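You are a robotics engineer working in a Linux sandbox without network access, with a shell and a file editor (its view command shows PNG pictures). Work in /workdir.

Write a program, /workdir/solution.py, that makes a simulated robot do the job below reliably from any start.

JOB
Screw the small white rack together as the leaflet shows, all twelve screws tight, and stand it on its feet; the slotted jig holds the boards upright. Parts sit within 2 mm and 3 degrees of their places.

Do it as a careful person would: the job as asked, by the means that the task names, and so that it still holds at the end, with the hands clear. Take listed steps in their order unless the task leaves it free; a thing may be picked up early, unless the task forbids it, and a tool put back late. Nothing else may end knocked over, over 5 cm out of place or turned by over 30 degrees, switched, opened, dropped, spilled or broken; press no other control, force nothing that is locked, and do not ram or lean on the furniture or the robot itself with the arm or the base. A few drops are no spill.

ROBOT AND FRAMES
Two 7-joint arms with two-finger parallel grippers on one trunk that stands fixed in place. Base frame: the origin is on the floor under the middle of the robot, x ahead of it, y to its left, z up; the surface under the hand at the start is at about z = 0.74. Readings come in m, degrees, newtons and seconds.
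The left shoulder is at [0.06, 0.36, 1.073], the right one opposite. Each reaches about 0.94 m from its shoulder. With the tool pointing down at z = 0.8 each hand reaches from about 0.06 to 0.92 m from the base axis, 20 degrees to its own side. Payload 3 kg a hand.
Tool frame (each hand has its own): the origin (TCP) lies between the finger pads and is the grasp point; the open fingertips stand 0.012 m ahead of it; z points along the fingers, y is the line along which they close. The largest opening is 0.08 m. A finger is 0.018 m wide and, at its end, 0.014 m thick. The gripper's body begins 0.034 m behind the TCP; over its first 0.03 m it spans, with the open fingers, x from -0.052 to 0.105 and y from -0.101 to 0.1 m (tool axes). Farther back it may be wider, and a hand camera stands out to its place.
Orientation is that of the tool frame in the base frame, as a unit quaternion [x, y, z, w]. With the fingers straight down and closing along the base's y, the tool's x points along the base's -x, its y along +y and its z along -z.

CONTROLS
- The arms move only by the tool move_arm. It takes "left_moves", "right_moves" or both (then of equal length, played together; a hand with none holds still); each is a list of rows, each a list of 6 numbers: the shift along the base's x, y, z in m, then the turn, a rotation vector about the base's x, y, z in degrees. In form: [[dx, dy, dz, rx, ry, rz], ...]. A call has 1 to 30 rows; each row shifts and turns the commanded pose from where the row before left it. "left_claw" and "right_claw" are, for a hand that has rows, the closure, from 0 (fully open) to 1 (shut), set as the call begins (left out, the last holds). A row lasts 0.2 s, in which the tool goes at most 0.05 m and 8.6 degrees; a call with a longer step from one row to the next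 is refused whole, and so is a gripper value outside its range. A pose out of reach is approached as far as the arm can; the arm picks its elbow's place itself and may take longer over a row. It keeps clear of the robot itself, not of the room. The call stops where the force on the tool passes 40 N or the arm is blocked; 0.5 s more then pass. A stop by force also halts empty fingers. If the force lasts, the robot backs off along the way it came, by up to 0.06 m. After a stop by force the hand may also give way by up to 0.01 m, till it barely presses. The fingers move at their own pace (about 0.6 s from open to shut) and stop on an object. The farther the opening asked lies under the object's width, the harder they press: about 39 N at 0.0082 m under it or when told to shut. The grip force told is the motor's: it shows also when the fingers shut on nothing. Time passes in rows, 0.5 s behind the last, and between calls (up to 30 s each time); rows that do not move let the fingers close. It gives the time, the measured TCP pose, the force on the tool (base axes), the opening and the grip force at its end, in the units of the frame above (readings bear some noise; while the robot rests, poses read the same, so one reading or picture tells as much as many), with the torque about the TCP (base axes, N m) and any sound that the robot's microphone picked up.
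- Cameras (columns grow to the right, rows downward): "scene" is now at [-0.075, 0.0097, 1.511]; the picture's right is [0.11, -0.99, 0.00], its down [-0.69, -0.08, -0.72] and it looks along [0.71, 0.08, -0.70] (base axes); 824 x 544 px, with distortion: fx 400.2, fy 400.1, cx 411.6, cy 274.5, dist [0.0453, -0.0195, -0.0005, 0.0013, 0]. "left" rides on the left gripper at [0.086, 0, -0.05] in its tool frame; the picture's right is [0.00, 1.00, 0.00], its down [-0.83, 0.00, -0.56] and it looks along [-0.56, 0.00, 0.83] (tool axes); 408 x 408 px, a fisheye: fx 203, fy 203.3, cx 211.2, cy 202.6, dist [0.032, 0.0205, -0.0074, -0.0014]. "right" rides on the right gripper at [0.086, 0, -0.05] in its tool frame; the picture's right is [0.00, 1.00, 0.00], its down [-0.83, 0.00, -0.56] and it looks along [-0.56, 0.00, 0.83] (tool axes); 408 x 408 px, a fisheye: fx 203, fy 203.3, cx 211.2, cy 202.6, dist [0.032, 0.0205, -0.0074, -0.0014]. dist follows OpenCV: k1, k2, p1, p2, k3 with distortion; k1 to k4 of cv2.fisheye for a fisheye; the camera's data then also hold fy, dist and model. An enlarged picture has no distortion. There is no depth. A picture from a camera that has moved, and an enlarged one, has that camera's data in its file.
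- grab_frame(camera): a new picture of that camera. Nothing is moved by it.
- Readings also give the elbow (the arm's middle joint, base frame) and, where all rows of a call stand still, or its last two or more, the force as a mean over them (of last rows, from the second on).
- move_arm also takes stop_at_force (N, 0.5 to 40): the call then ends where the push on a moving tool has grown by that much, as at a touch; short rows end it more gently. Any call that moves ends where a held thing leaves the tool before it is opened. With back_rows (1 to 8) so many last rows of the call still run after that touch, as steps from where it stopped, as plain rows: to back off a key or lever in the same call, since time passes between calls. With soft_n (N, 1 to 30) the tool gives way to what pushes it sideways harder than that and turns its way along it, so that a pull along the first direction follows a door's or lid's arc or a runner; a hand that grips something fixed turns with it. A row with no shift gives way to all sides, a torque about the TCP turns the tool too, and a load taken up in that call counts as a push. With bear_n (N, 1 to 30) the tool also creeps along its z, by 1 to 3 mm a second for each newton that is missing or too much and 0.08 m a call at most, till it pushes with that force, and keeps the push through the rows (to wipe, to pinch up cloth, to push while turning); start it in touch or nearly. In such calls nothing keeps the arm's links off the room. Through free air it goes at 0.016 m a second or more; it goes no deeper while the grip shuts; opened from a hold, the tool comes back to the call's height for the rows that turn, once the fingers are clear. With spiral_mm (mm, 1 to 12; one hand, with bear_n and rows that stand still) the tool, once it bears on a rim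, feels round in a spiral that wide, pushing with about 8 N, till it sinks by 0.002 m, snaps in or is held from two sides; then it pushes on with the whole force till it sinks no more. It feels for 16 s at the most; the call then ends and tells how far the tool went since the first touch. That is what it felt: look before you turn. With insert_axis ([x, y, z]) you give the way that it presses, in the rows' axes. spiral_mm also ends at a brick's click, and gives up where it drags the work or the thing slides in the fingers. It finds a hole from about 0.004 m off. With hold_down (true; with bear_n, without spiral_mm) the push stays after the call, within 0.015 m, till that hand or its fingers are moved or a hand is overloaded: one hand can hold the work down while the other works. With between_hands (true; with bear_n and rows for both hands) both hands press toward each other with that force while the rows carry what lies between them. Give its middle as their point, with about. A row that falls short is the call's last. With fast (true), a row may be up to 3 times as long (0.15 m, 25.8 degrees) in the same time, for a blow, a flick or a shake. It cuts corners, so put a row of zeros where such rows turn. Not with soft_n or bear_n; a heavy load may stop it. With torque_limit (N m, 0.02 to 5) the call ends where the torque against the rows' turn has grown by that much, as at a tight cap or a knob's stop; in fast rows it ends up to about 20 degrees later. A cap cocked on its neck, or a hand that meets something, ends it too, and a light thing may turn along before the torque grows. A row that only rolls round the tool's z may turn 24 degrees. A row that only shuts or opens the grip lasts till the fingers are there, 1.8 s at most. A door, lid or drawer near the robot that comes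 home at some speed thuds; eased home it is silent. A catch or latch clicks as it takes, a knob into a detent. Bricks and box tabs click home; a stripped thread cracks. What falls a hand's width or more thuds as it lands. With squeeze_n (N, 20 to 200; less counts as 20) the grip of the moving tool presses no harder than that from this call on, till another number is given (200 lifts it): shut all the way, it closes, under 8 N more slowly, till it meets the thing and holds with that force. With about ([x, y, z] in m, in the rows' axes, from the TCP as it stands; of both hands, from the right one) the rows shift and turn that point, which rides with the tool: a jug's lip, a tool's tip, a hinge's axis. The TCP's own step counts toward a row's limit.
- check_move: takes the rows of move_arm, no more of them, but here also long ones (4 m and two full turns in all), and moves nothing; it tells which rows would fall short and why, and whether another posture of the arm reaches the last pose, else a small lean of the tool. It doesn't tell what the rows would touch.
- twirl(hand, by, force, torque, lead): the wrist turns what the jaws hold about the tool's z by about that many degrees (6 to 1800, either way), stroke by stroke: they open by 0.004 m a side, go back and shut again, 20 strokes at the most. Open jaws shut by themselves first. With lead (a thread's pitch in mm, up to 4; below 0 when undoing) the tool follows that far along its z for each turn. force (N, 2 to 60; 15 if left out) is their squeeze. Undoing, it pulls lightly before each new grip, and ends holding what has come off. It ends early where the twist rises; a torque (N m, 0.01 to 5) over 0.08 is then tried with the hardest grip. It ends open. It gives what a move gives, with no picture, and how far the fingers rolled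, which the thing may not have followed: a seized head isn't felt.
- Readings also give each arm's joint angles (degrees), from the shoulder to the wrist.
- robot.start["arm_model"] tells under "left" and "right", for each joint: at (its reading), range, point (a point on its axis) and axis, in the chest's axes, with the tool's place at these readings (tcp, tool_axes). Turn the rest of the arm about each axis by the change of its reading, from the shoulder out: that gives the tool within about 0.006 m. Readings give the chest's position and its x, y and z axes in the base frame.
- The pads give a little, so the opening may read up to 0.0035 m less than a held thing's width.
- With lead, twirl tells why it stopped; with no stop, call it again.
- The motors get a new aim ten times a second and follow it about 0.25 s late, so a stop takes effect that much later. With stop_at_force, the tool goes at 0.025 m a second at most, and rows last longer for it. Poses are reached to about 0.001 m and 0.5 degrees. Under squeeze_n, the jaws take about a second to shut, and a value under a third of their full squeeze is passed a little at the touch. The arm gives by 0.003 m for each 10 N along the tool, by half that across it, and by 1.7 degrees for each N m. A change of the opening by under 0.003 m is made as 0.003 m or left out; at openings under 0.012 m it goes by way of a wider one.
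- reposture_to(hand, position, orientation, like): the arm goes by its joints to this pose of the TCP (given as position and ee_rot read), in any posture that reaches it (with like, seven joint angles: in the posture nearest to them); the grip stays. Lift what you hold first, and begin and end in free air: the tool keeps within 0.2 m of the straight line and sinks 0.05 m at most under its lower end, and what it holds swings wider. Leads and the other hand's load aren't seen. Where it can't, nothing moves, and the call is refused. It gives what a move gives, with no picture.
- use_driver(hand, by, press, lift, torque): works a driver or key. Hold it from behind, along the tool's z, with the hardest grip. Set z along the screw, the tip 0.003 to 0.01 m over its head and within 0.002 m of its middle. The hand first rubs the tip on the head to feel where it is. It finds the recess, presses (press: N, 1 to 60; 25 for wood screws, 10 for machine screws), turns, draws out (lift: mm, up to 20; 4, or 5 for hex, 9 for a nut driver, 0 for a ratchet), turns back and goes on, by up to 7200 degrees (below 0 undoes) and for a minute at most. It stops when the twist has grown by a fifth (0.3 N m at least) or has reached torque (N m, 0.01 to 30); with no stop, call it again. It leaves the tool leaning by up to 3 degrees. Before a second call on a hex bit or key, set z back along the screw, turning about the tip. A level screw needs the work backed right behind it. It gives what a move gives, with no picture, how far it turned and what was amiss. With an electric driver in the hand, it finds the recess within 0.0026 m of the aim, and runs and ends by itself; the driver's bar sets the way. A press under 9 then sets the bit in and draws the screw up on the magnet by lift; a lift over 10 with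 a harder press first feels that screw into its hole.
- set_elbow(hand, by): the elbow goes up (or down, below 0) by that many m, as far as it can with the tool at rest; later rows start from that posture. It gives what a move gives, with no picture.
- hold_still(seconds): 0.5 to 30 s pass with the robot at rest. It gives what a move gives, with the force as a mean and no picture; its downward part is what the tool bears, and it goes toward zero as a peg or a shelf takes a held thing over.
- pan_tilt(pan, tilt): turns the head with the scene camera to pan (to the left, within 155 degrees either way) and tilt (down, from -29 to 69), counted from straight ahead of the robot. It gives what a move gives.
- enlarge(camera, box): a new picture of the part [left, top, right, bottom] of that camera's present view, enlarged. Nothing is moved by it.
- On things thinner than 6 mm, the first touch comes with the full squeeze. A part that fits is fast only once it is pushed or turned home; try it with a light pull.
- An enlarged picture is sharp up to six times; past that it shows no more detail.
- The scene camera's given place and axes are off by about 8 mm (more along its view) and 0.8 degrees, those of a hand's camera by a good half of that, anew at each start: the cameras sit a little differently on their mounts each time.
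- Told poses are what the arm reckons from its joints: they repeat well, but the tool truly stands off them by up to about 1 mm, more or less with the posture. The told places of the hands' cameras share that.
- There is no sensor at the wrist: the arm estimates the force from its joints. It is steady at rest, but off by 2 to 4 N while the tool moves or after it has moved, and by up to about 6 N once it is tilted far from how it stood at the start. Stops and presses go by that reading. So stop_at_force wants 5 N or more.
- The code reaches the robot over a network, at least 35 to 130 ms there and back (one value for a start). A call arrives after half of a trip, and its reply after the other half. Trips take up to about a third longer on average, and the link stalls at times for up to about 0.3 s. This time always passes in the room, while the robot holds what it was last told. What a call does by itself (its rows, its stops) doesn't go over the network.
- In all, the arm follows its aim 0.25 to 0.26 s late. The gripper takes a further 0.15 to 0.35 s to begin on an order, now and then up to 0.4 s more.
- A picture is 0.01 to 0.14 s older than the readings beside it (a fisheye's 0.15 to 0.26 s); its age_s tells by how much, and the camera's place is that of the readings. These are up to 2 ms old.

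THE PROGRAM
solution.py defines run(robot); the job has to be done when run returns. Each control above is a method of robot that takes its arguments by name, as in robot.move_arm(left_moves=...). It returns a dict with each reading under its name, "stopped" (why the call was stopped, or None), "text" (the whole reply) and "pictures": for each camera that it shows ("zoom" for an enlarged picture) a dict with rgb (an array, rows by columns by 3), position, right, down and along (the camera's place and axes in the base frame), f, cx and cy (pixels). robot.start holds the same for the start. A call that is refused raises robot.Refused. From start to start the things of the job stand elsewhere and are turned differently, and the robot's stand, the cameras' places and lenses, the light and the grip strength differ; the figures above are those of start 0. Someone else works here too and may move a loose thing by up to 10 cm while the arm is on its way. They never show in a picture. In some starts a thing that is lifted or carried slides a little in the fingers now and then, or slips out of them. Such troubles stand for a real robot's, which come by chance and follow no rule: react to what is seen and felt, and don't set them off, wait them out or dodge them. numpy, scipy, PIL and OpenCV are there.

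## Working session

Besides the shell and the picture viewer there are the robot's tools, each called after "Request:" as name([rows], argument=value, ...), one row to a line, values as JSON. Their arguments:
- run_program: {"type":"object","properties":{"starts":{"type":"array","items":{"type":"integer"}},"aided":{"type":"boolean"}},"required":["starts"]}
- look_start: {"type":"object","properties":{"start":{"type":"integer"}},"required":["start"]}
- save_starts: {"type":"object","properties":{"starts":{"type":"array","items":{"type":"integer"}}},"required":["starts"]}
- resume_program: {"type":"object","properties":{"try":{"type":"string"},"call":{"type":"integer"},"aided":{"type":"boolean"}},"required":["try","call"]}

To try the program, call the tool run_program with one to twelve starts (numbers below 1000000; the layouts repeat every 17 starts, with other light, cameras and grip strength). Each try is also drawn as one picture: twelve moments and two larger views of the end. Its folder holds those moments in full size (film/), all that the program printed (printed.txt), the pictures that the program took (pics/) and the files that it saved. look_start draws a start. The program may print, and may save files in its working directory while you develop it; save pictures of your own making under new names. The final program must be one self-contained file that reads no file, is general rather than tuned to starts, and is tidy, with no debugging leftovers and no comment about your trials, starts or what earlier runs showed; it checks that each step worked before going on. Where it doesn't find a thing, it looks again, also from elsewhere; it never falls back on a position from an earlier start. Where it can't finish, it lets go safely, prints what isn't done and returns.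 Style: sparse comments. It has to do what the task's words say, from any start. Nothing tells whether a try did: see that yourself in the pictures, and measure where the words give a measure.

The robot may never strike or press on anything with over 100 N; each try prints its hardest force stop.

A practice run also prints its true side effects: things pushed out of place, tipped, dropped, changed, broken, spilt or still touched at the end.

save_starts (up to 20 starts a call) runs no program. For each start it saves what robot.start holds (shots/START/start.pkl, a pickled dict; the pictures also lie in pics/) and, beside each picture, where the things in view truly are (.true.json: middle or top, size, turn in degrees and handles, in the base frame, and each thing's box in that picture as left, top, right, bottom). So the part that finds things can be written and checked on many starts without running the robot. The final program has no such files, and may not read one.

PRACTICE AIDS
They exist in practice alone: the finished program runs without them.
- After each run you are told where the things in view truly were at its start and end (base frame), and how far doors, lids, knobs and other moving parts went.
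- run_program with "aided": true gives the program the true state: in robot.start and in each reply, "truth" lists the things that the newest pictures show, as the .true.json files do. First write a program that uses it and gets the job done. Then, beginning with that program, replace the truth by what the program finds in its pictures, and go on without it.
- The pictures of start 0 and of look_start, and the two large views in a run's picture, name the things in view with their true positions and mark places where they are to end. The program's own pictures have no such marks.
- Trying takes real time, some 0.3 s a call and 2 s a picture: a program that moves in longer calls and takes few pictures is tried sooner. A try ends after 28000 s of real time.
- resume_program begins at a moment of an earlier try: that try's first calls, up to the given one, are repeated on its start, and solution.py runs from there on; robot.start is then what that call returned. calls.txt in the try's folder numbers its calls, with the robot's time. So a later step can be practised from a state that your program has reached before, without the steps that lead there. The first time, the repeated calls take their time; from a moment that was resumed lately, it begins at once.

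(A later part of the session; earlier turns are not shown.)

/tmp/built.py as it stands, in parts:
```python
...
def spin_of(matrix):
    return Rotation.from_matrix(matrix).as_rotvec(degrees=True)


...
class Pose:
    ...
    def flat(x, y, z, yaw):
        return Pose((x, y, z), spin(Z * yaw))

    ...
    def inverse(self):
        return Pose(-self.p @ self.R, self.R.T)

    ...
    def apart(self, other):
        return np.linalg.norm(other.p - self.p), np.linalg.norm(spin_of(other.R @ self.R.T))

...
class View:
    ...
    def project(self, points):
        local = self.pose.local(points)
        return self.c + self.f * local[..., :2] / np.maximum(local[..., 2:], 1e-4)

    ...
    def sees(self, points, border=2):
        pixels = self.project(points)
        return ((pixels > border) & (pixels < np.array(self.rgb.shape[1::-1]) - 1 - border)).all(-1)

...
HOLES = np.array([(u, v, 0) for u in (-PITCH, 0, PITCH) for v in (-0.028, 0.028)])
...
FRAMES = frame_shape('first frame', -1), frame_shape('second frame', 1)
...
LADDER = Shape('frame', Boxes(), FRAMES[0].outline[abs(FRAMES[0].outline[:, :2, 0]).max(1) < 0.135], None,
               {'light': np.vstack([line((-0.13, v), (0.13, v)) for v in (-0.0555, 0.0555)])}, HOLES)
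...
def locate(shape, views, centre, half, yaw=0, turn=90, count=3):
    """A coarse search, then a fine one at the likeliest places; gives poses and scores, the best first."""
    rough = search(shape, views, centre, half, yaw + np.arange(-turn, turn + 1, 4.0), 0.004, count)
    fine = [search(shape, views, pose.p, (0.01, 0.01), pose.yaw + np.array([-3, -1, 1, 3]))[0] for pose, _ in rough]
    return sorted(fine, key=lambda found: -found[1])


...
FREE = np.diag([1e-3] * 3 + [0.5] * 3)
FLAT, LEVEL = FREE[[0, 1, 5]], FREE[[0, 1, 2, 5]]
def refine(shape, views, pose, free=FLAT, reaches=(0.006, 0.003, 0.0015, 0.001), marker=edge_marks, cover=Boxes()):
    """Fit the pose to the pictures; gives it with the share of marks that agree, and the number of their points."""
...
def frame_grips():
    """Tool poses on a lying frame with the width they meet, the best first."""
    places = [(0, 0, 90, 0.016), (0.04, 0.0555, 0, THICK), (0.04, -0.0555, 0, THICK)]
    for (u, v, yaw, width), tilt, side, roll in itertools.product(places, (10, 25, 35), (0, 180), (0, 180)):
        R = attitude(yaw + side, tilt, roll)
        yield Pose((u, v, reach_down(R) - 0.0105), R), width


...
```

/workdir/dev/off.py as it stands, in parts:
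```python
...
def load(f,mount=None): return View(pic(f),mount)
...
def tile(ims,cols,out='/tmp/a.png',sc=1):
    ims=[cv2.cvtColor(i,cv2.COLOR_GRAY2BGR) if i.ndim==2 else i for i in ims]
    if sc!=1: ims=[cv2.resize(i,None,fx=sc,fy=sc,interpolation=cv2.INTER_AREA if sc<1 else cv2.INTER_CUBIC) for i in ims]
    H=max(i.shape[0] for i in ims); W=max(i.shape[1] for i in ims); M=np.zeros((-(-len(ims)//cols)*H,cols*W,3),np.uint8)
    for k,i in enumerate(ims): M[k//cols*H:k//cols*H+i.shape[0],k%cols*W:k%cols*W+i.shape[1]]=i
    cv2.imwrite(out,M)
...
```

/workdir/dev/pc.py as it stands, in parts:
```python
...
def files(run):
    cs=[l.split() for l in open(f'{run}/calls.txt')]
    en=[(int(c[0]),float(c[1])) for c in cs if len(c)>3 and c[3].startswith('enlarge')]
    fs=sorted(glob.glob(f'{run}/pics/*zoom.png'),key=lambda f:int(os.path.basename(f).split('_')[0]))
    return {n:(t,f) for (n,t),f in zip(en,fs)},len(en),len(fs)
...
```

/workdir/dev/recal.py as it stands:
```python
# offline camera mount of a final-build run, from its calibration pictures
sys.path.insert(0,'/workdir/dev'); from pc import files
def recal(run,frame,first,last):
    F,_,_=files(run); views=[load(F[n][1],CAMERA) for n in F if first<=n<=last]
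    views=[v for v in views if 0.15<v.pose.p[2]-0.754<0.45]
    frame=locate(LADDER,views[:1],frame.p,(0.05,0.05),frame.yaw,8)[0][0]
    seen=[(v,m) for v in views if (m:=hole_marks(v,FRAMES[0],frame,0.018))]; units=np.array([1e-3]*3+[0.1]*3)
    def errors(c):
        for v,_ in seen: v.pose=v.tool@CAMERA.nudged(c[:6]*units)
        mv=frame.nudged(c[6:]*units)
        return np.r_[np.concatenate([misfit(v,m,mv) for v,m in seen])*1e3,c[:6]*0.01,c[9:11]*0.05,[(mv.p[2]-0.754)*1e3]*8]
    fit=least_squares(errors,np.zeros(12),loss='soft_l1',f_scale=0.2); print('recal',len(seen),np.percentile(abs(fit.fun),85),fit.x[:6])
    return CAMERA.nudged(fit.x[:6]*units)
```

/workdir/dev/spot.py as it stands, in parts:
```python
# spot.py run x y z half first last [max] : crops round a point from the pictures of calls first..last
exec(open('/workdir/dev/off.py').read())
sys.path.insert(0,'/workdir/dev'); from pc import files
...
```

View /tmp/b.png

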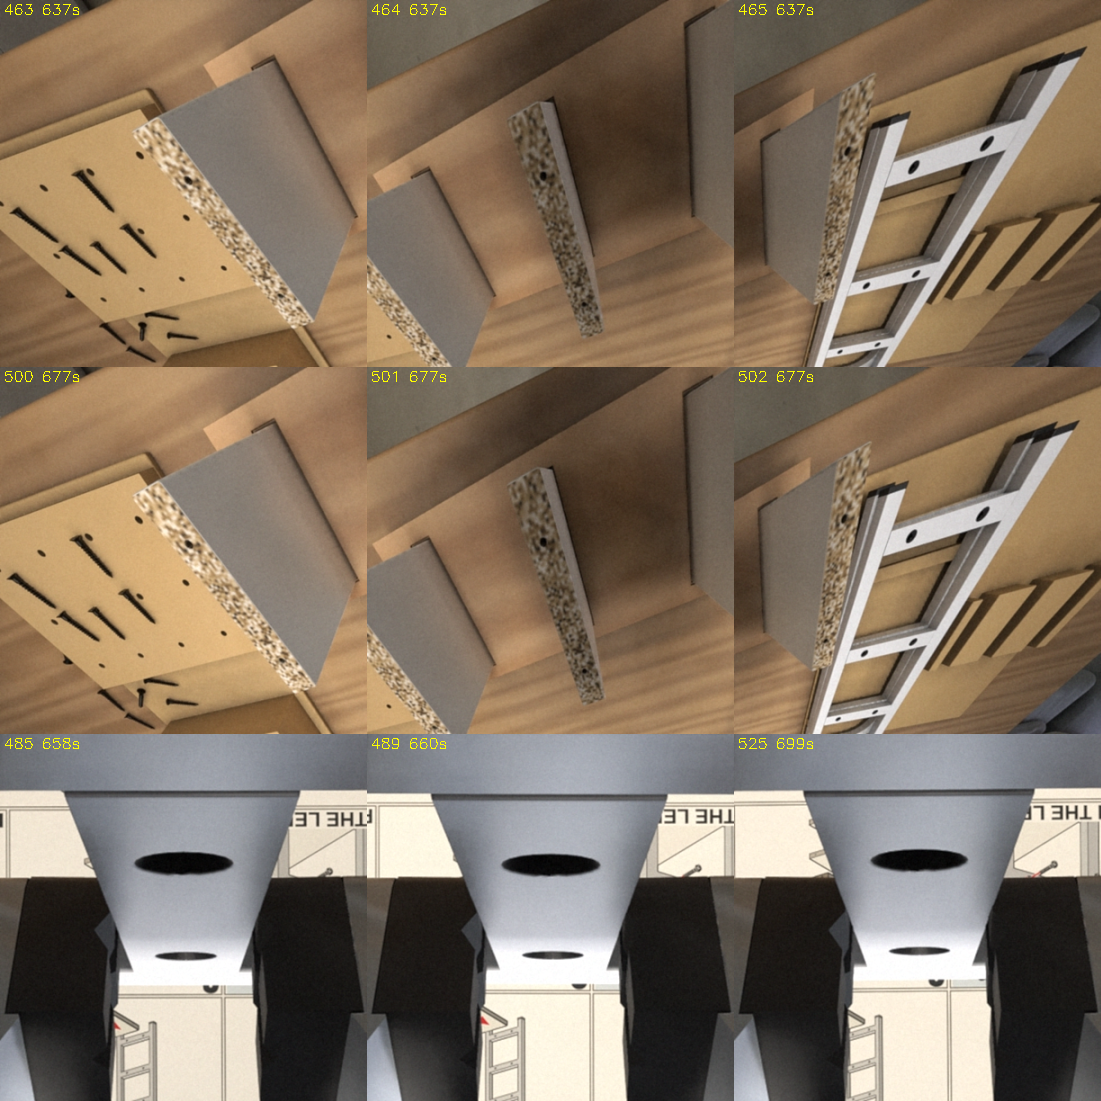

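View /workdir/runs/062_start132/film.png

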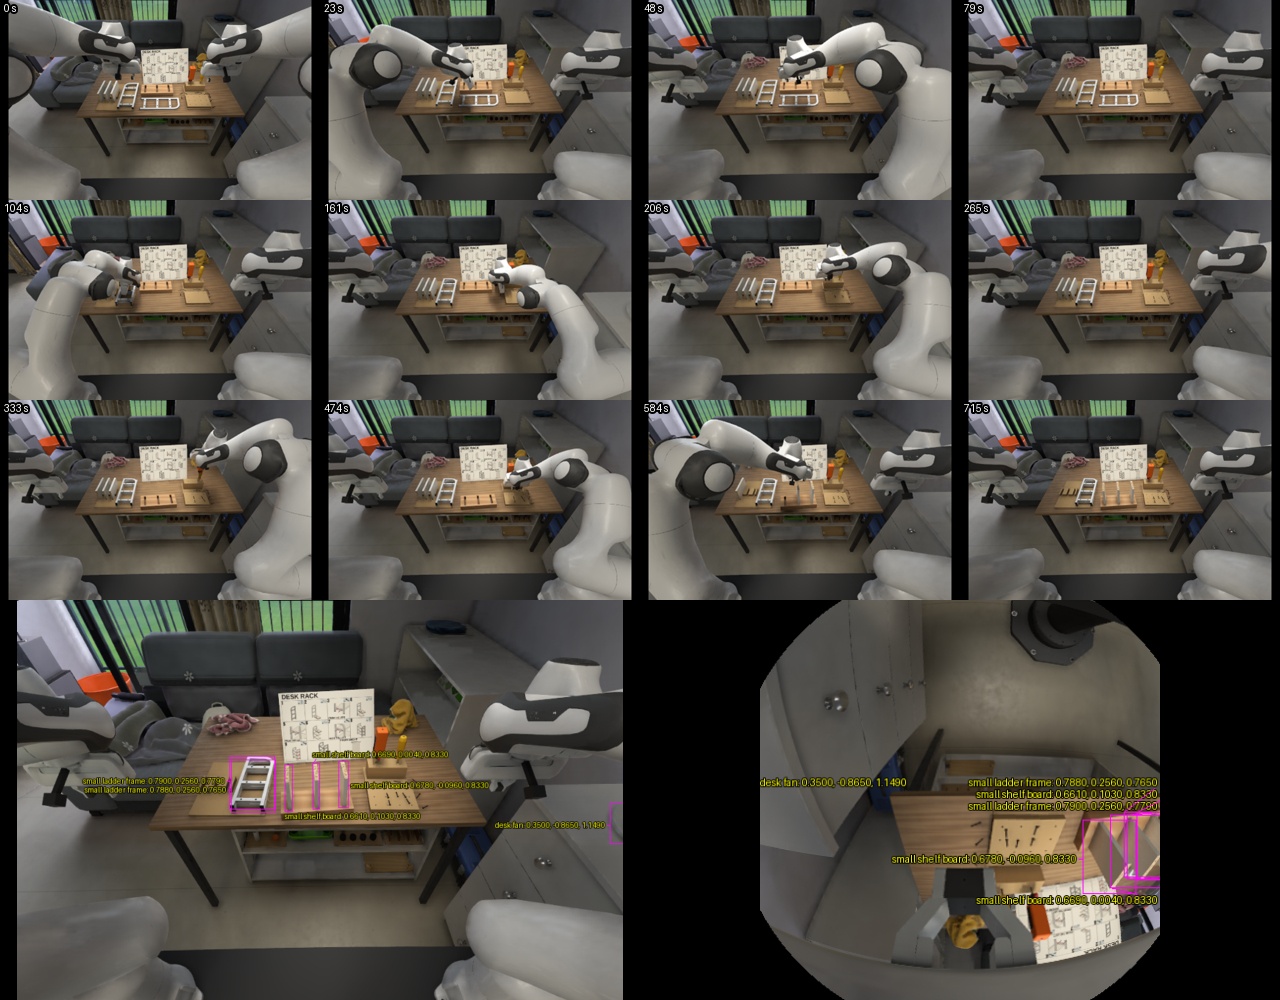

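```bash
cd /workdir; ls runs/058_start104/*.pkl; cat dev/full.sh; cat src/k_rack.py | sed -n '/def assemble/,$p' | head -120; ls runs | tail -40 | tr '\n' ' '
```

```text
runs/058_start104/ck_1.pkl
runs/058_start104/ck_10.pkl
runs/058_start104/ck_11.pkl
runs/058_start104/ck_12.pkl
runs/058_start104/ck_13.pkl
runs/058_start104/ck_14.pkl
runs/058_start104/ck_15.pkl
runs/058_start104/ck_2.pkl
runs/058_start104/ck_3.pkl
runs/058_start104/ck_4.pkl
runs/058_start104/ck_5.pkl
runs/058_start104/ck_6.pkl
runs/058_start104/ck_7.pkl
runs/058_start104/ck_8.pkl
runs/058_start104/ck_9.pkl
runs/058_start104/log.pkl
#!/bin/bash
# full.sh [ck first-step [last-step]] : dev build that runs the steps with checkpoints
cd /workdir
dev/b.sh $1 <<EOT
def run(robot):
    j=restore(robot,CK) if 'CK' in globals() else fresh(robot,Builder)
    def go():
        steps=j.steps()
        for k in range(${2:-0},${3:-15}):
            name,step,tries=steps[k]; j.robot.tag=f's{k}'; j.note('STEP',k,name,'cpu',round(time.process_time()),'wall',time.strftime('%H:%M:%S'))
            j.persist(step,tries=tries)
            checkpoint(j,k+1)
        print('DONE')
    guarded(j,go)
EOT
055_start99 056_start94 058_start104 058_start105 058_start106 058_start107 058_start108 058_start109 058_start110 058_start111 058_start112 058_start113 058_start114 058_start94 059_start115 059_start116 059_start117 059_start118 059_start119 059_start120 059_start121 059_start122 059_start123 059_start124 059_start125 059_start126 060_start126 061_start125 062_start127 062_start128 062_start129 062_start130 062_start131 062_start132 062_start133 062_start134 062_start135 062_start136 062_start137 062_start138 
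```

```bash
cd /workdir; cat > /tmp/q2.py <<'E'
exec(open('/workdir/dev/off.py').read())
exec(open('/workdir/dev/recal.py').read())
run='runs/062_start132'
print(''.join(open(run+'/calls.txt').readlines()[:50]).replace('\n',' | '))
mount=recal(run,Pose.flat(0.695,0.0,0.754,90),6,32)
F,_,_=files(run)
for calls,z in(((467,468,469),0),((471,472,473),0),((504,505,506),0),((508,509,510),0)):
    V=[load(F[n][1],mount) for n in calls]
    if calls[0] in(467,504):
        p0=locate(LADDER,V,np.array([0.77,0.256,0.786]),(0.03,0.03),0,8)[0][0]
    rough=refine(FRAMES[0],V,p0,FLAT,(0.006,),hole_marks)[0]
    f,s,c=refine(FRAMES[0],V,rough,FREE,(0.003,0.002),hole_marks)
    print(calls,rough.p*1e3,f.p*1e3,spin_of(f.R),s,c)
    if calls[0] in(467,504): p0=f
E
python3 /tmp/q2.py
```

```text
1 1.1 s pan_tilt | 2 1.1 s grab_frame | 3 4.1 s move_arm | 4 5.7 s move_arm | 5 5.7 s enlarge | 6 5.8 s enlarge | 7 11.9 s move_arm | 8 11.9 s enlarge | 9 13.6 s move_arm | 10 14.7 s move_arm | 11 14.8 s enlarge | 12 17.1 s move_arm | 13 17.2 s enlarge | 14 19.6 s move_arm | 15 19.6 s enlarge | 16 22.0 s move_arm | 17 22.1 s enlarge | 18 22.9 s set_elbow | 19 25.3 s move_arm | 20 25.4 s enlarge | 21 26.9 s move_arm | 22 27.0 s enlarge | 23 28.8 s move_arm | 24 28.9 s enlarge | 25 30.4 s move_arm | 26 30.5 s enlarge | 27 31.6 s set_elbow | 28 33.5 s move_arm | 29 34.7 s move_arm | 30 36.6 s move_arm | 31 36.7 s enlarge | 32 37.4 s move_arm | 33 38.3 s set_elbow | 34 41.7 s move_arm | 35 41.8 s enlarge | 36 41.9 s enlarge | 37 47.5 s move_arm | 38 47.6 s enlarge | 39 48.7 s set_elbow | 40 50.1 s move_arm | 41 50.2 s enlarge | 42 51.0 s set_elbow | 43 53.4 s move_arm | 44 53.5 s enlarge | 45 54.6 s set_elbow | 46 57.0 s move_arm | 47 57.0 s enlarge | 48 59.4 s move_arm | 49 59.5 s enlarge | 50 62.0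 s move_arm | 
recal 9 0.24712679655150113 [  1.1644  -5.549  -11.9813   3.0916   0.8158   3.8945]
(467, 468, 469) [770.2492 254.8835 786.    ] [770.05   254.9002 786.5499] [ 0.0764 -0.0983 -1.6828] 1.0 6
(471, 472, 473) [769.9601 254.2506 786.5489] [769.7978 254.0912 786.005 ] [ 0.2023 -0.2703 -1.6765] 1.0 6
(504, 505, 506) [771.8145 255.6712 786.    ] [771.5951 255.6731 786.5692] [ 0.1004 -0.2043 -2.2282] 1.0 6
(508, 509, 510) [771.4251 255.0432 786.5675] [771.3914 254.8804 786.055 ] [ 0.2071 -0.2407 -2.2611] 1.0 6
```

```bash
cd /workdir; cat >> /tmp/q2.py <<'E'
ims=[]
for calls in((481,482,483),(517,518,519)):
    V=[load(F[n][1],mount) for n in calls]
    tool=V[0].tool
    g=min((g for g,w in frame_grips()),key=lambda g:(tool@g.inverse()).apart(Pose.flat(0.67,0,0.95,95))[1]+1e3*np.linalg.norm(g.p[:2]))
    p=tool@g.inverse(); print('expected',p.p*1e3,spin_of(p.R))
    for dz in (0,-0.002,-0.005):
        rough=refine(FRAMES[0],V,p+Z*dz,FLAT,(0.006,),hole_marks)[0]
        f,s,c=refine(FRAMES[0],V,rough,FREE,(0.003,0.002),hole_marks); print(dz,f.p*1e3,spin_of(p.R.T@f.R),s,c)
    for n,v in zip(calls,V):
        im=cv2.imread(F[n][1])
        for dz,col in((0,(0,255,0)),(-0.005,(0,0,255))):
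            for h in (p+Z*dz)(HOLES):
                if v.sees(h[None]).all(): cv2.circle(im,tuple(int(x) for x in v.project(h)),3,col,1)
        ims.append(im)
tile(ims,3,sc=0.9)
E
python3 /tmp/q2.py | tail -8
```

```text
expected [672.9719   1.3995 951.2649] [-0.7468  0.2236 94.5125]
0 [675.9555  -4.2773 951.3425] [ 0.     -0.      1.7516] 0.0 0
-0.002 [673.7765   0.1076 949.2854] [0.0003 0.0009 0.4668] 1.0 1
-0.005 [672.0131   1.7519 946.8652] [ 0.2934  0.2641 -0.2447] 1.0 5
expected [674.1444   3.6679 951.3688] [-0.2451 -0.4201 94.802 ]
0 [674.1444   3.6679 951.3688] [0. 0. 0.] 0.0 0
-0.002 [674.3632   2.8361 949.3686] [0.     0.     0.1672] 0.0 0
-0.005 [674.3341   4.0972 946.4939] [-0.0758  0.5299 -0.4056] 1.0 5
```

View /tmp/a.png

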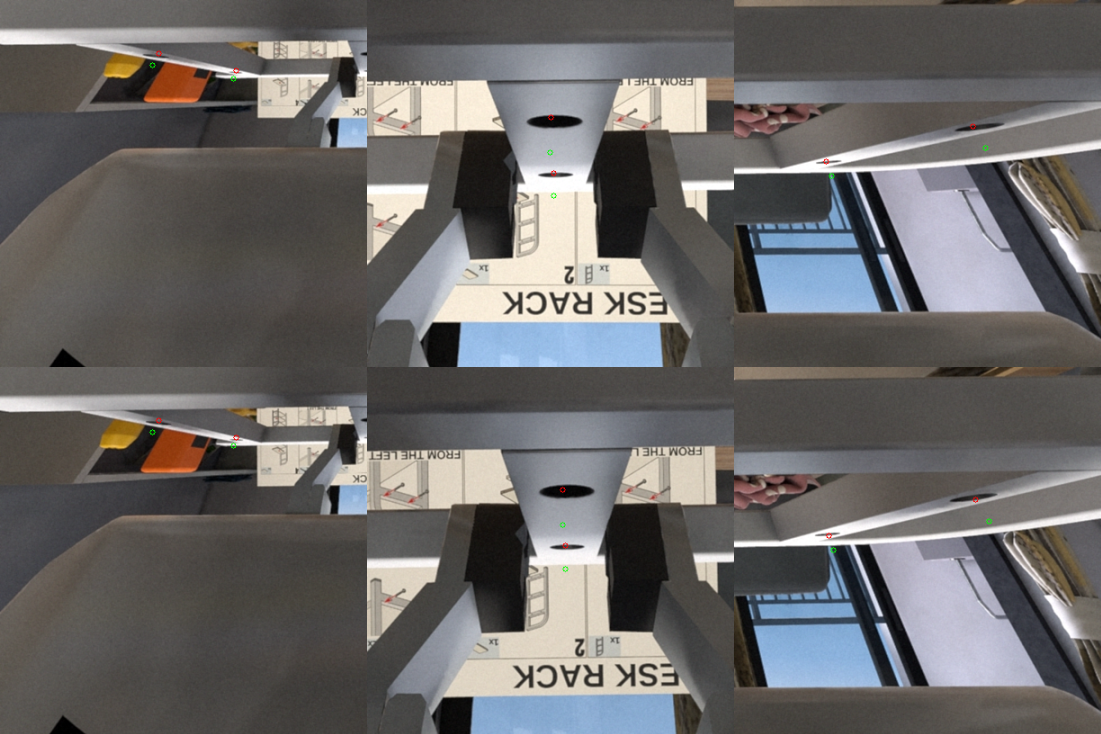

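```bash
cd /workdir; grep -n "check_grip\|settle(" src/*.py; for s in $(seq 115 126); do echo "== $s"; cat runs/059_start$s/printed.txt | cut -c1-110; done; for s in $(seq 127 138); do echo "== $s"; cat runs/062_start$s/printed.txt | cut -c1-110; done
```

```text
src/b_arm.py:209:    def settle(self, goal, about=(0, 0, 0), tries=2):
src/g_stock.py:135:    def check_grip(self, arm):
src/h_parts.py:157:        arm.settle(start + jig.pose.R[:, 1] * aside, corner, 3)
src/h_parts.py:235:            self.check_grip(arm)
src/h_parts.py:237:            arm.settle(arm.carrying(aim) + Z * 0.003, arm.grip.p, 3)
src/h_tool.py:43:        arm.settle(goal, tries=1)
src/h_tool.py:79:        arm.settle(seat + Z * (STAND - PLATE + 0.003), arm.grip.p)
src/h_tool.py:95:        arm.settle(Pose.holding(arm.grip.p, place, arm.aim.R), arm.grip.p)
src/i_screws.py:234:        arm.settle(pose + up * 0.006, Z * FINGERTIP, 1)
src/i_screws.py:387:            arm.settle(near, arm.grip.p, 1)
src/i_screws.py:594:            arm.settle(Pose.holding(tip, hole + Z * 0.003, R), tip)
== 115
980 s: the screw does not go home; trying again
1190 s: the second frame slipped from the left hand; trying again
1821 s: the hole is not where it was; trying again
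The rack is screwed together and stands on its feet.
== 116
755 s: the screw has rolled; trying again
The rack is screwed together and stands on its feet.
== 117
1613 s: the hole is not where it was; trying again
The rack is screwed together and stands on its feet.
== 118
95 s: the frames do not look like a pair; trying again
243 s: the screw has rolled; trying again
The rack is screwed together and stands on its feet.
== 119
729 s: the screw has rolled; trying again
The rack is screwed together and stands on its feet.
== 120
197 s: the screw has rolled; trying again
317 s: the fingers missed the screw; trying again
691 s: the screw is not where it was; trying again
1394 s: the screw has rolled; trying again
1652 s: the fingers missed the screw; trying again
The rack is screwed together and stands on its feet.
== 121
222 s: the screw has rolled; trying again
574 s: the screw is not where it was; trying again
1049 s: the bit does not find the recess; trying again
1192 s: the screw does not go home; trying again
1566 s: the screw has rolled; trying again
1624 s: the screw has rolled; trying again
1834 s: the screw has rolled; trying again
The rack is screwed together and stands on its feet.
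== 122
597 s: the fingers missed the screw; trying again
1816 s: stopped in row 5 (right hand): the force on the tool changed by as much as was asked; the commanded po
2076 s: the screw does not go home; trying again
2234 s: the rack is not where it was; trying again
The rack is screwed together and stands on its feet.
== 123
849 s: the screw does not go home; trying again
1686 s: the hole is not where it was; trying again
The rack is screwed together and stands on its feet.
== 124
99 s: the first frame slipped from the left hand; trying again
761 s: the board slipped from the left hand; trying again
994 s: the screw has rolled; trying again
1407 s: the screw has rolled; trying again
1439 s: the screw has rolled; trying again
1474 s: the screw has rolled; trying again
The rack is screwed together and stands on its feet.
== 125
164 s: there is no room for the screw on the holder; trying again
356 s: the fingers missed the screw; trying again
956 s: the screw has rolled; trying again
1391 s: the screw has rolled; trying again
1392 s: the screw is not where it was; trying again
1540 s: stopped in row 28 (right hand): the arm was blocked; the commanded pose is now the measured one; tryin
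1967 s: no screw is within reach; trying again
2142 s: no screw is within reach; trying again
2314 s: no screw is within reach; trying again
2484 s: no screw is within reach; trying again
2660 s: no screw is within reach; trying again
2830 s: no screw is within reach; trying again
3000 s: no screw is within reach; trying again
3172 s: no screw is within reach; trying again
3347 s: no screw is within reach; trying again
3523 s: no screw is within reach; trying again
3698 s: no screw is within reach; trying again
3869 s: no screw is within reach; trying again
4076 s: the screw has rolled; trying again
Stopped: the screw has rolled. Not done: screw that down; stand the rack on its feet; put the screw holder bac
== 126
672 s: the hole is not where it was; trying again
757 s: the hole is not where it was; trying again
843 s: the hole is not where it was; trying again
933 s: the hole is not where it was; trying again
1076 s: the hole is not where it was; trying again
1167 s: the hole is not where it was; trying again
1252 s: the hole is not where it was; trying again
1336 s: the hole is not where it was; trying again
1434 s: the hole is not where it was; trying again
1534 s: the hole is not where it was; trying again
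1618 s: the hole is not where it was; trying again
1717 s: the hole is not where it was; trying again
1829 s: the hole is not where it was; trying again
Stopped: the hole is not where it was. Not done: screw it down; turn the rack over and put the jig back; lay t
== 127
1506 s: the screw is not where it was; trying again
1650 s: the screw does not go home; trying again
The rack is screwed together and stands on its feet.
== 128
890 s: the screw has rolled; trying again
1353 s: the screw slipped from the right hand; trying again
1492 s: the screw slipped from the right hand; trying again
1553 s: the screw slipped from the right hand; trying again
The rack is screwed together and stands on its feet.
== 129
687 s: the screw has rolled; trying again
777 s: the screw has rolled; trying again
1195 s: the second frame slipped from the left hand; trying again
1237 s: the screw has rolled; trying again
1672 s: the bit does not find the recess; trying again
The rack is screwed together and stands on its feet.
== 130
846 s: the screw has rolled; trying again
1196 s: the rack does not come down on the table; trying again
The rack is screwed together and stands on its feet.
== 131
261 s: the screw has rolled; trying again
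1371 s: the screw has rolled; trying again
1386 s: the fingers missed the screw; trying again
1642 s: the hole is not where it was; trying again
The rack is screwed together and stands on its feet.
== 132
661 s: the left arm fell short by 12 mm, 1 degrees; trying again
666 s: the left arm fell short by 12 mm, 1 degrees; trying again
700 s: the left arm fell short by 13 mm, 1 degrees; trying again
Stopped: the left arm fell short by 12 mm, 1 degrees. Not done: lay the first frame on them; screw it down; tu
== 133
665 s: the screw has rolled; trying again
838 s: the screw does not go home; trying again
1626 s: the screw does not go home; trying again
The rack is screwed together and stands on its feet.
== 134
799 s: the screw has rolled; trying again
1582 s: the fingers missed the screw; trying again
1933 s: the hole is not where it was; trying again
The rack is screwed together and stands on its feet.
== 135
164 s: the screw is not where it was; trying again
294 s: the screw has rolled; trying again
750 s: the screw is not where it was; trying again
1400 s: the screw has rolled; trying again
The rack is screwed together and stands on its feet.
== 136
745 s: the screw has rolled; trying again
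1379 s: the fingers missed the screw; trying again
The rack is screwed together and stands on its feet.
== 137
41 s: nothing was felt where the frame was seen; trying again
278 s: the screw has rolled; trying again
654 s: the board slipped from the left hand; trying again
704 s: the board slipped from the left hand; trying again
808 s: the left arm fell short by 12 mm, 1 degrees; trying again
1037 s: the screw has rolled; trying again
1547 s: the screw slipped from the right hand; trying again
1666 s: the screw slipped from the right hand; trying again
1934 s: the screw does not go home; trying again
The rack is screwed together and stands on its feet.
== 138
295 s: the fingers missed the screw; trying again
587 s: the fingers missed the screw; trying again
866 s: the screw is not where it was; trying again
1038 s: the screw has rolled; trying again
1076 s: the screw has rolled; trying again
1524 s: the screw has rolled; trying again
1561 s: the screw has rolled; trying again
1967 s: the bit does not find the recess; trying again
2022 s: the bit does not find the recess; trying again
2072 s: the bit does not find the recess; trying again
The rack is screwed together and stands on its feet.
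```

```bash
cd /workdir; cat src/k_rack.py
```

```text
# ---------------------------------------------------------------- turning the rack

RACK_GRIP = Pose((0.026 - BOARD_WIDTH / 2, 0, -0.124), attitude(0, 90, 180))
UNDERSIDE = Pose((0, 0, -THICK - BOARD_LENGTH), spin(X * 180))
FOOT = 0.135


class Builder(Driller):
    """Turns the rack over and stands it up."""

    rack = None

    def take_rack(self, frames):
        """Grip the middle board by its near edge. The rack has the axes of its upper frame."""
        arm, top = self.left, self.frame
        if self.rack in self.things:
            arm.move(width=0.04)
            arm.back_off(-X * 0.1, step=0.015)
            top.pose = self.rack.pose
            self.things = [thing for thing in self.things if thing is not self.rack] + [self.shelves, *frames]
        self.park(self.right)
        self.sight(arm, top, FROM_ABOVE, FLAT, OPEN)
        self.shelves.pose = top.pose - Z * THICK
        if not self.jig_free:
            self.jig.pose = Pose.flat(*top.pose.p[:2], self.jig.pose.p[2], top.pose.yaw - 90)
        boards = SHELVES.solid.at(Pose(-Z * THICK))
        solid = boards + top.shape.solid
        if len(frames) > 1:
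            frames[0].pose = top.pose @ UNDERSIDE @ Pose(Z * THICK)
            solid += frames[0].solid.at(top.pose.inverse())
        self.rack = rack = Thing(Shape('rack', solid, edges=boards.edges()), top.pose)

        def grip():
            return facing(rack.pose @ Pose(R=spin(Z * 90)), 0) @ RACK_GRIP

        self.travel(arm, grip() - X * 0.1, rest=2)
        view = arm.look(rack.pose(boards.corners()))
        cover = self.others(self.shelves, *frames) + arm.hand(view.tool)
        seen, share, _ = refine(rack.shape, [view], rack.pose, cover=cover)
        self.note('rack', share, (seen.p - rack.pose.p) * 1e3, seen.yaw - rack.pose.yaw)
        if share < 0.3 or seen.apart(rack.pose)[0] > 0.006:
            raise Trouble('the rack is not where it was')
        arm.move(grip() - X * 0.045, width=0.05)
        arm.move(grip(), step=0.005, stop_at_force=12)
        arm.take(rack, THICK)
        self.things = [thing for thing in self.things if thing not in (self.shelves, *frames)] + [rack]

    def return_jig(self):
        """Push the jig home by the rack that stands in it, and lift the rack out."""
        arm, jig, home = self.left, self.jig, self.jig_home
        if not self.jig_free:
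            in_hand = jig.pose.inverse() @ arm.aim
            for short in (0.005, 0.015, 0.025, 0.035):
                goal = Pose(home.p - X * short, jig.pose.R)
                way = arm.aim.toward(goal @ in_hand, 0.02, 8)
                if self.room(arm, way + [way[-1] + Z * 0.05], Boxes(), start=arm.joints) > 0:
                    break
            try:
                arm.move(way[-1], step=0.008)
            finally:
                jig.pose = arm.told @ in_hand.inverse()
            self.note('pushed', jig.pose.p - home.p, arm.force)
            arm.move(arm.aim - X * 0.001, arm.aim + Z * (SLOT_DEPTH + 0.02), step=0.005)
            self.note('lifted', arm.force, arm.reading('wrist_torque'))
            self.jig_free = True

    def turn_rack(self, goal, way):
        """Roll the held rack about the fingers, the given way round, set it down at the goal and let go."""
        arm, rack = self.left, self.rack
        tool = arm.carrying(goal)
        above = tool.at_height(self.table + 0.205)
        left = wrap(spin_of(tool.R @ arm.aim.R.T)[0] - 100 * way) + 100 * way
        arm.move(arm.aim + Z * 0.02, step=0.008)
        arm.move(above.turned(spin(-X * left)), step=0.015)
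        self.note('above', arm.force, arm.reading('wrist_torque'))
        arm.move(above.turned(spin(-X * left / 2)), above, turn=5)
        self.note('turned', arm.force, arm.reading('wrist_torque'), arm.joints)
        arm.move(tool + Z * 0.012, step=0.012)
        arm.move(tool - Z * 0.002, step=0.002, feel=True, stop_at_force=16)
        self.note('down', (arm.told.p - tool.p) * 1e3, arm.force)
        if arm.told.p[2] > tool.p[2] + 0.008:
            arm.back_off(Z * 0.02, step=0.008)
            raise Trouble('the rack does not come down on the table')
        arm.release(0.04)
        arm.back_off(-X * 0.1, step=0.015)
        rack.pose = goal

    def flip_rack(self):
        """Lay the rack on its first frame, with the boards' free ends up."""
        first, arm = self.frames[0], self.left
        if not arm.held:
            self.take_rack([first])
        rack = self.rack
        self.return_jig()
        x, y, _ = self.work_place.p
        self.turn_rack(Pose((x - 0.005, y + 0.02, self.table), spin(X * 180) @ spin(Z * 90)), 1)
        first.pose, self.shelves.pose = rack.pose, rack.pose @ UNDERSIDE
        self.things = [thing for thing in self.things if thing is not rack] + [first, self.shelves]

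    def stand_rack(self):
        if not self.left.held:
            self.take_rack(self.frames)
        x, y, _ = self.work_place.p
        self.turn_rack(Pose((x + 0.005, y + 0.1, self.table + FOOT), spin(-X * 90) @ spin(-Z * 90)), -1)

    def check_rack(self):
        rack = self.rack
        self.clear_view()
        shape = Shape('rack', rack.shape.solid, edges=rack.shape.solid.edges())
        _, share, _ = refine(shape, [self.scene(rack.corners())], rack.pose, reaches=(0.01, 0.005, 0.003))
        self.note('standing', share)
        if share < 0.4:
            raise Trouble('the rack is not seen on its feet')

    def let_go(self, arm):
        """Put down what the hand holds and take it away."""
        if arm.held is self.driver:
            with contextlib.suppress(Trouble):
                self.return_driver()
        if arm.held:
            arm.move(arm.aim - Z * (arm.held.corners(0.005)[:, 2].max() - self.table), step=0.005, feel=True, stop_at_force=12)
            arm.release(min(arm.width + 0.02, OPEN))
            arm.back_off(-arm.aim.R[:, 2] * 0.06, step=0.015)
        self.park(arm)

    def steps(self):
        """The job's steps, each with the number of tries that it gets."""
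        return [('find the parts', self.calibrate_cameras, 2),
                ('find the parts', self.take_stock, 3),
                ('clear the work place', self.clear_work_place, 4),
                ('clear the work place', self.gather_screws, 20),
                ('fetch the jig', self.fetch_jig, 4),
                ('lay out the screws', self.gather_screws, 20),
                ('stand the boards in the jig', self.stand_boards, 1),
                ('lay the first frame on them', lambda: self.lay_frame(self.frames[0]), 4),
                ('screw it down', self.screw_frame, 1),
                ('turn the rack over and put the jig back', self.flip_rack, 4),
                ('lay the second frame on the boards', lambda: self.lay_frame(self.frames[1]), 4),
                ('screw that down', self.screw_frame, 1),
                ('stand the rack on its feet', self.stand_rack, 4),
                ('put the screw holder back', self.return_holder, 2),
                ('see that the rack stands', self.check_rack, 2)]


def run(robot):
    builder = Builder(robot)
    steps = builder.steps()
    for number, (_, step, tries) in enumerate(steps):
        try:
            builder.persist(step, tries=tries)
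        except Exception as trouble:
            for arm in (builder.right, builder.left):
                    builder.let_go(arm)
            print(f'Stopped: {trouble}. Not done:', '; '.join(dict.fromkeys(name for name, *_ in steps[number:])))
            return
    print('The rack is screwed together and stands on its feet.')
```

```bash
cd /workdir; cat src/j_driving.py; cat src/h_tool.py
```

```text
# ---------------------------------------------------------------- driving screws

RECESS, BIT_RADIUS, STANDING = 0.003, 0.0029, 0.0128
AROUND = [(0, 0), (-1, 0), (1, 0), (0, 1), (0, -1), (-1.4, 1.2), (1.4, -1.2), (1.4, 1.2), (-1.4, -1.2)]
HOLE_RIM, HEAD_RIM = (COUNTERSINK, 3, 115), (HEAD_RADIUS, 65, 180)


def rim_marks(view, disc, pose, reach, cover):
    """Marks on a dark disc, given as its radius and the span of angles from the camera's side that are free."""
    near = heading(pose.local(view.pose.p))
    spokes = np.array([level(near + sign * angle) for angle in range(*disc[1:], 6) for sign in (-1, 1)])
    return trace(view, pose, spokes * disc[0], np.cross(Z, spokes), reach, cover, dark=True)


def find_rim(views, place, disc):
    pose, share, _ = refine(disc, views, Pose(place), FREE[:len(views) + 1], (0.003, 0.0015, 0.0006), rim_marks)
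    return pose.p if share > 0.65 else None


def find_stud(views, hole):
    """Where a hole and the head of the screw in it are, as the second of two views shows them."""
    places = [find_rim([view], hole, HOLE_RIM) for view in views]
    if any(place is None for place in places):
        raise Trouble('the hole is not where it was')
    views[0].pose += places[1] - places[0]
    for height in (0.0145, 0.009, 0.003):
        head = find_rim(views, places[1] + Z * height, HEAD_RIM)
        if head is not None and np.linalg.norm((head - places[1])[:2]) < 0.0035:
            return places[1], head
    raise Trouble('no screw shows in the hole')


def find_bit(view, pose, pitch=0.0002):
    """A point on the ray to the tip of a bit near the pose, which shows dark before the white frame."""
    side = unit(np.cross(Z, pose.local(view.pose.p)))
    points = grid(pose @ Pose(R=np.c_[side, Z, np.cross(side, Z)]), (0.011, 0.024), pitch)
    plan = cv2.GaussianBlur(view.plan(points)[..., 2], (0, 0), 1)
    plan = np.maximum(plan, np.percentile(plan, 90) - 0.85)
    y, x = np.mgrid[-15:33, -25:26] * pitch
    outside = abs(x) - np.minimum(0.0003 + 0.42 * y, BIT_RADIUS)
    score = 1.0
    for sign in (-1, 1):
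        light, dark = ((sign * x >= 0) & (abs(outside - band) < 0.0006) for band in (0.0006, -0.0006))
        dark &= y > 0
        score *= np.maximum(cv2.matchTemplate(plan, np.float32(light / light.sum() - dark / dark.sum()), cv2.TM_CCORR), 0)
    _, contrast, _, (column, row) = cv2.minMaxLoc(score)
    if contrast < 0.2 ** 2:
        raise Trouble('the tip of the bit does not show')
    return points[row + 15, column + 25]


class Driller(Fitter):
    """Works the electric driver."""

    def around(self, step):
        yaw = self.driver.pose.yaw
        return [(level(yaw) * along + level(yaw + 90) * across) * step for along, across in AROUND]

    def gauge_bit(self, rung):
        """Measure where the bit's tip is in the hand: by a picture of it before a rung, and by a touch on that."""
        arm = self.right
        hover = self.upright_over(rung, PROUD + 0.014, 0.035)
        tip, ray = hover(arm.grip.p), hover.R @ (arm.grip.p - arm.mount.p)
        self.travel(arm, hover + (rung - tip + ray * (tip - rung)[2] / ray[2]), margin=0.005, rest=2)
        view = arm.look(self.driver.pose(Boxes([(-0.012, 0.012), (-0.012, 0.012), (-0.005, 0.015)]).corners()))
        ray = view.tool.local(find_bit(view, view.tool @ arm.grip)) - arm.mount.p

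        def place_tip(longer):
            axis = arm.grip.R[:, 2]
            tip = arm.mount.p + ray * ((arm.grip.p - arm.mount.p) @ axis - longer) / (ray @ axis)
            self.note('bit', arm.grip.local(tip) * 1e3)
            arm.grip = Pose(tip, spin_between(arm.grip.p, tip) @ arm.grip.R)

        place_tip(0)
        above = Pose.holding(arm.grip.p, rung + Z * 0.008, arm.aim.R)
        if not (arm.move(above + Z * 0.012, above, step=0.005, feel=True, stop_at_force=6)
                or arm.move(above - Z * 0.02, step=0.0015, feel=True, stop_at_force=6)):
            raise Trouble('the frame is not felt under the bit')
        longer = arm.exact()(arm.grip.p)[2] - rung[2]
        arm.back_off(Z * (PROUD + 0.014), step=0.015)
        if abs(longer) > 0.012:
            raise Trouble('the frame is not felt under the bit')
        place_tip(longer)

    def look_at_stud(self, index, sides=(0.07, 0)):
        arm, views, expected = self.right, [], self.frame.pose(HOLES[index])
        hover = self.upright_over(expected, PROUD + 0.014, 0.035)
        for side in sides:
            self.travel(arm, hover - hover.R[:, 1] * side, margin=0.005, rest=2)
            views.append(arm.look(expected + STUD.grown(0.01).corners()))
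        hole, head = find_stud(views, expected)
        self.note('stud', index, (hole - expected) * 1e3, (head - hole) * 1e3)
        self.frame.pose += (hole - expected) / 2
        return hole, head

    def seat_bit(self, head):
        """Set the bit down on and around the head's middle till it sinks well below the top, as seen or as felt."""
        arm, top, offsets = self.right, head[2], self.around(0.0012)
        for offset in offsets[:5] + offsets[:3]:
            above = np.r_[head[:2], top + 0.003] + offset
            arm.move(arm.aim + (above - self.bit()), step=0.008, rest=2)
            self.aim_bit(above)
            arm.move(arm.aim - Z * 0.006, step=0.002, rest=5, bear_n=5, **DOWN)
            depth = top - self.bit()[2]
            self.note('seat', (self.bit() - head) * 1e3, arm.force)
            if RECESS / 2 < depth < RECESS + 0.003:
                return
            arm.back_off(Z * (max(depth, 0) + 0.003), step=0.003)
            if depth > RECESS:
                break
            top = min(top - min(depth, 0), head[2] + RECESS)
        arm.move(arm.aim + Z * 0.012)
        raise Trouble('the bit does not find the recess')

    def start_screw(self, pilot):
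        """Hang a screw that stands beside its pilot hole over it by the bit's magnet, and press till it bites."""
        arm, start, sunk = self.right, self.bit()[2], 0
        for offset in self.around(0.0013):
            arm.back_off(Z * (sunk + 0.004), step=0.002, rest=2)
            self.aim_bit(np.r_[pilot[:2], start + 0.001] + offset)
            arm.move(arm.aim - Z * 0.002, arm.aim - Z * 0.004 - level(self.driver.pose.yaw) * 0.001, step=0.001)
            arm.move(rest=10, bear_n=12, **DOWN)
            self.note('pressed', (self.bit() - pilot) * 1e3, arm.force)
            sunk = max(start - self.bit()[2], 0)
            # One that goes all the way down has slipped off the board.
            if 0.002 < sunk < 0.009:
                return
        arm.back_off(Z * (sunk + 0.008), step=0.002)
        raise Trouble('the screw does not bite')

    def run_driver(self, depth):
        """Press on the seated driver, which starts it, till it stalls; gives the height of its tip then."""
        arm = self.right
        arm.move(arm.aim - Z * depth, step=0.0006, bear_n=24, **DOWN)
        for _ in range(8):
            last = self.bit()[2]
            arm.move(rest=8, bear_n=28, **DOWN)
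            self.note('run', (self.bit()[2] - self.frame.pose.p[2]) * 1e3, arm.force, arm.reading('wrist_torque'))
            if self.bit()[2] > last - 0.0003:
                break
        stalled = self.bit()[2]
        arm.back_off(Z * 0.012, step=0.004)
        arm.move(arm.aim + Z * 0.022)
        return stalled

    def drive(self, index):
        """Drive a screw till the driver stalls with its head flush."""
        self.take_driver()
        if self.frame_moved:
            self.sight(self.right, self.frame, PAST_DRIVER, FLAT)
        self.frame_moved, self.right.grip = True, self.proven_grip
        self.gauge_bit(self.frame.pose(HOLES[index] * X))
        hole, head = self.look_at_stud(index)
        self.frame_moved, proud = False, head[2] - hole[2]
        if proud < 0.005 and index not in self.begun:
            self.loose.remove(index)
            self.used, self.counted = self.used - 1, False
            return
        # A screw that stands in its pilot hole sinks no farther by itself, however low the pictures put it.
        if proud > STANDING - 0.0025 and index not in self.begun:
            head[2] = max(head[2], hole[2] + STANDING)
        self.seat_bit(head)
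        self.proven_grip = self.right.grip
        if self.bit()[2] > hole[2] + STANDING - 0.0006:
            self.start_screw(hole + self.misses[index] * (not self.tight))
        self.begun.add(index)
        sunk = hole[2] - self.run_driver(min(proud, PROUD - 0.003))
        self.frame_moved = True
        hole, head = self.look_at_stud(index, (0, 0.07))
        self.frame_moved = False
        if sunk < RECESS - 0.0015 or head[2] > hole[2] + 0.0022:
            raise Trouble('the screw does not go home')
        self.loose.remove(index)
        self.tight.append(index)

    def screw_frame(self):
        """Fix the frame that lies on the boards, from the bottom board to the top one."""
        self.begun = set()
        for _ in range(4):
            for index in sorted(range(len(HOLES)), key=lambda k: self.frame.pose(HOLES[k]) @ [0.3, 1, 0]):
                if index not in self.loose + self.tight:
                    self.persist(self.set_screw, index, tries=14)
            self.park(self.left)
            for index in sorted(self.loose):
                self.persist(self.drive, index, tries=8)
                if index not in self.tight:
                    break
            self.persist(self.return_driver)
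            self.persist(self.square_driver)
            if len(self.tight) == len(HOLES):
                return
        raise Trouble('screws keep falling out of their holes')


# ---------------------------------------------------------------- the electric driver

DRIVER_GRIP = Pose((0, 0, 0.198), attitude(0, 35))
PAST_DRIVER = (0, 35, -20, 0.38, 0)


def driver_turn(view, seat, pitch=0.0005):
    """How far the driver is turned from its seat, by the cross on its top and its red way bar; 0 if they don't show."""
    plan = view.plan(grid(seat @ Pose(Z * 0.22), 0.022, pitch))[..., 0]
    spots = np.dstack(np.mgrid[-18:19, -18:19][::-1]) * pitch

    def match(turn):
        near, far = np.sort(abs(spots @ spin(Z * turn)[:2, :2])).transpose(2, 0, 1)
        cross = np.float32(np.clip((0.0012 - near) / pitch, 0, 1) * (far < 0.006))
        return cv2.matchTemplate(-plan, cross, cv2.TM_CCOEFF_NORMED).max()

    def redness(turn):
        bar = seat.turned(spin(Z * turn)) @ Pose((-0.029, 0, 0.106))
        red, green, blue = view.sample(view.project(grid(bar, 0.005, 0.001))).T
        return np.percentile(red - green - 2 * abs(green - blue), 80)

    square = max(range(-44, 46, 2), key=match)
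    if match(square) < 0.65:
        return 0
    return next((turn for turn in square + np.array([0, 90, -90]) if redness(turn) > 0.3), square)


class Toolkeeper(Joiner):
    """Takes the electric driver, aims it and puts it back."""

    def check_holder(self):
        """Measure the holder; gives the driver's seat in it."""
        self.sight(self.right, self.holder, PAST_DRIVER, FLAT)
        self.hand_driver.pose = self.holder.pose
        return self.holder.pose @ Pose(DRIVER_HOLE)

    def grip_driver(self):
        arm, goal = self.right, self.driver.pose @ DRIVER_GRIP
        self.travel(arm, goal - goal.R[:, 2] * 0.06, width=0.066)
        arm.move(goal, step=0.01, stop_at_force=10)
        arm.settle(goal, tries=1)
        arm.take(self.driver, 0.042)
        self.proven_grip = arm.grip

    def leave_driver(self):
        self.right.release(0.066)
        self.right.back_off(-self.right.aim.R[:, 2] * 0.06, step=0.015)

    def square_driver(self):
        """Turn the driver back where it has spun in its stand; its handle is square, so any two faces serve."""
        arm, driver = self.right, self.driver
        for _ in range(4):
            driver.pose = seat = self.check_holder()
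            turn = driver_turn(arm.look(driver.corners(0.02)), seat)
            self.note('driver turn', turn)
            if abs(turn) < 5:
                return
            start = (abs(turn) + 30) % 90 - 30
            driver.pose, end = (seat.turned(spin(Z * np.sign(turn) * angle)) for angle in (start, max(start - abs(turn), -45)))
            self.grip_driver()
            arm.move(arm.carrying(end), turn=5, feel=True, stop_at_force=15)
            self.leave_driver()

    def take_driver(self):
        arm = self.right
        if arm.held is not self.driver:
            self.square_driver()
            self.grip_driver()
        if (rise := self.table + STAND + 0.013 - self.bit()[2]) > 0.002:
            arm.move(arm.aim + Z * rise, step=0.008, stop_at_force=20)

    def return_driver(self):
        arm = self.right
        self.take_driver()
        seat = arm.carrying(self.check_holder())
        self.travel(arm, seat + Z * (STAND + 0.004), margin=0.005, rest=2)
        arm.settle(seat + Z * (STAND - PLATE + 0.003), arm.grip.p)
        arm.move(seat - Z * 0.004, step=0.004, feel=True, stop_at_force=8)
        self.note('down', (arm.told.p - seat.p) * 1e3, arm.force)
        if arm.told.p[2] > seat.p[2] + 0.01:
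            arm.move(rest=3, bear_n=7, spiral_mm=4, **DOWN)
            self.note('spiral', (arm.told.p - seat.p) * 1e3)
        if arm.told.p[2] > seat.p[2] + 0.01:
            arm.back_off(Z * (seat.p[2] + STAND + 0.01 - arm.told.p[2]), step=0.008)
            raise Trouble('the driver does not go into its stand')
        self.leave_driver()

    def bit(self):
        return self.right.told(self.right.grip.p)

    def aim_bit(self, place):
        arm = self.right
        arm.settle(Pose.holding(arm.grip.p, place, arm.aim.R), arm.grip.p)

    def upright_over(self, place, height, clear):
        """The tool pose that holds the upright thing with its origin so high over a place, turned to be in reach."""
        arm, boxes = self.right, self.obstacles() + self.left.body()
        bearing = heading(place - arm.links.shoulder)
        for yaw in bearing + np.array([-15, -5, -25, 5, -35, 15]):
            pose = arm.carrying(Pose.flat(*(place + Z * height), yaw))
            if (self.room(arm, [pose + level(bearing) * 0.008], Boxes()) > 0
                    and arm.hand(pose - Z * clear, load=False).gap(boxes) > 0.004):
                return pose
        raise Trouble('the place is out of reach')
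```

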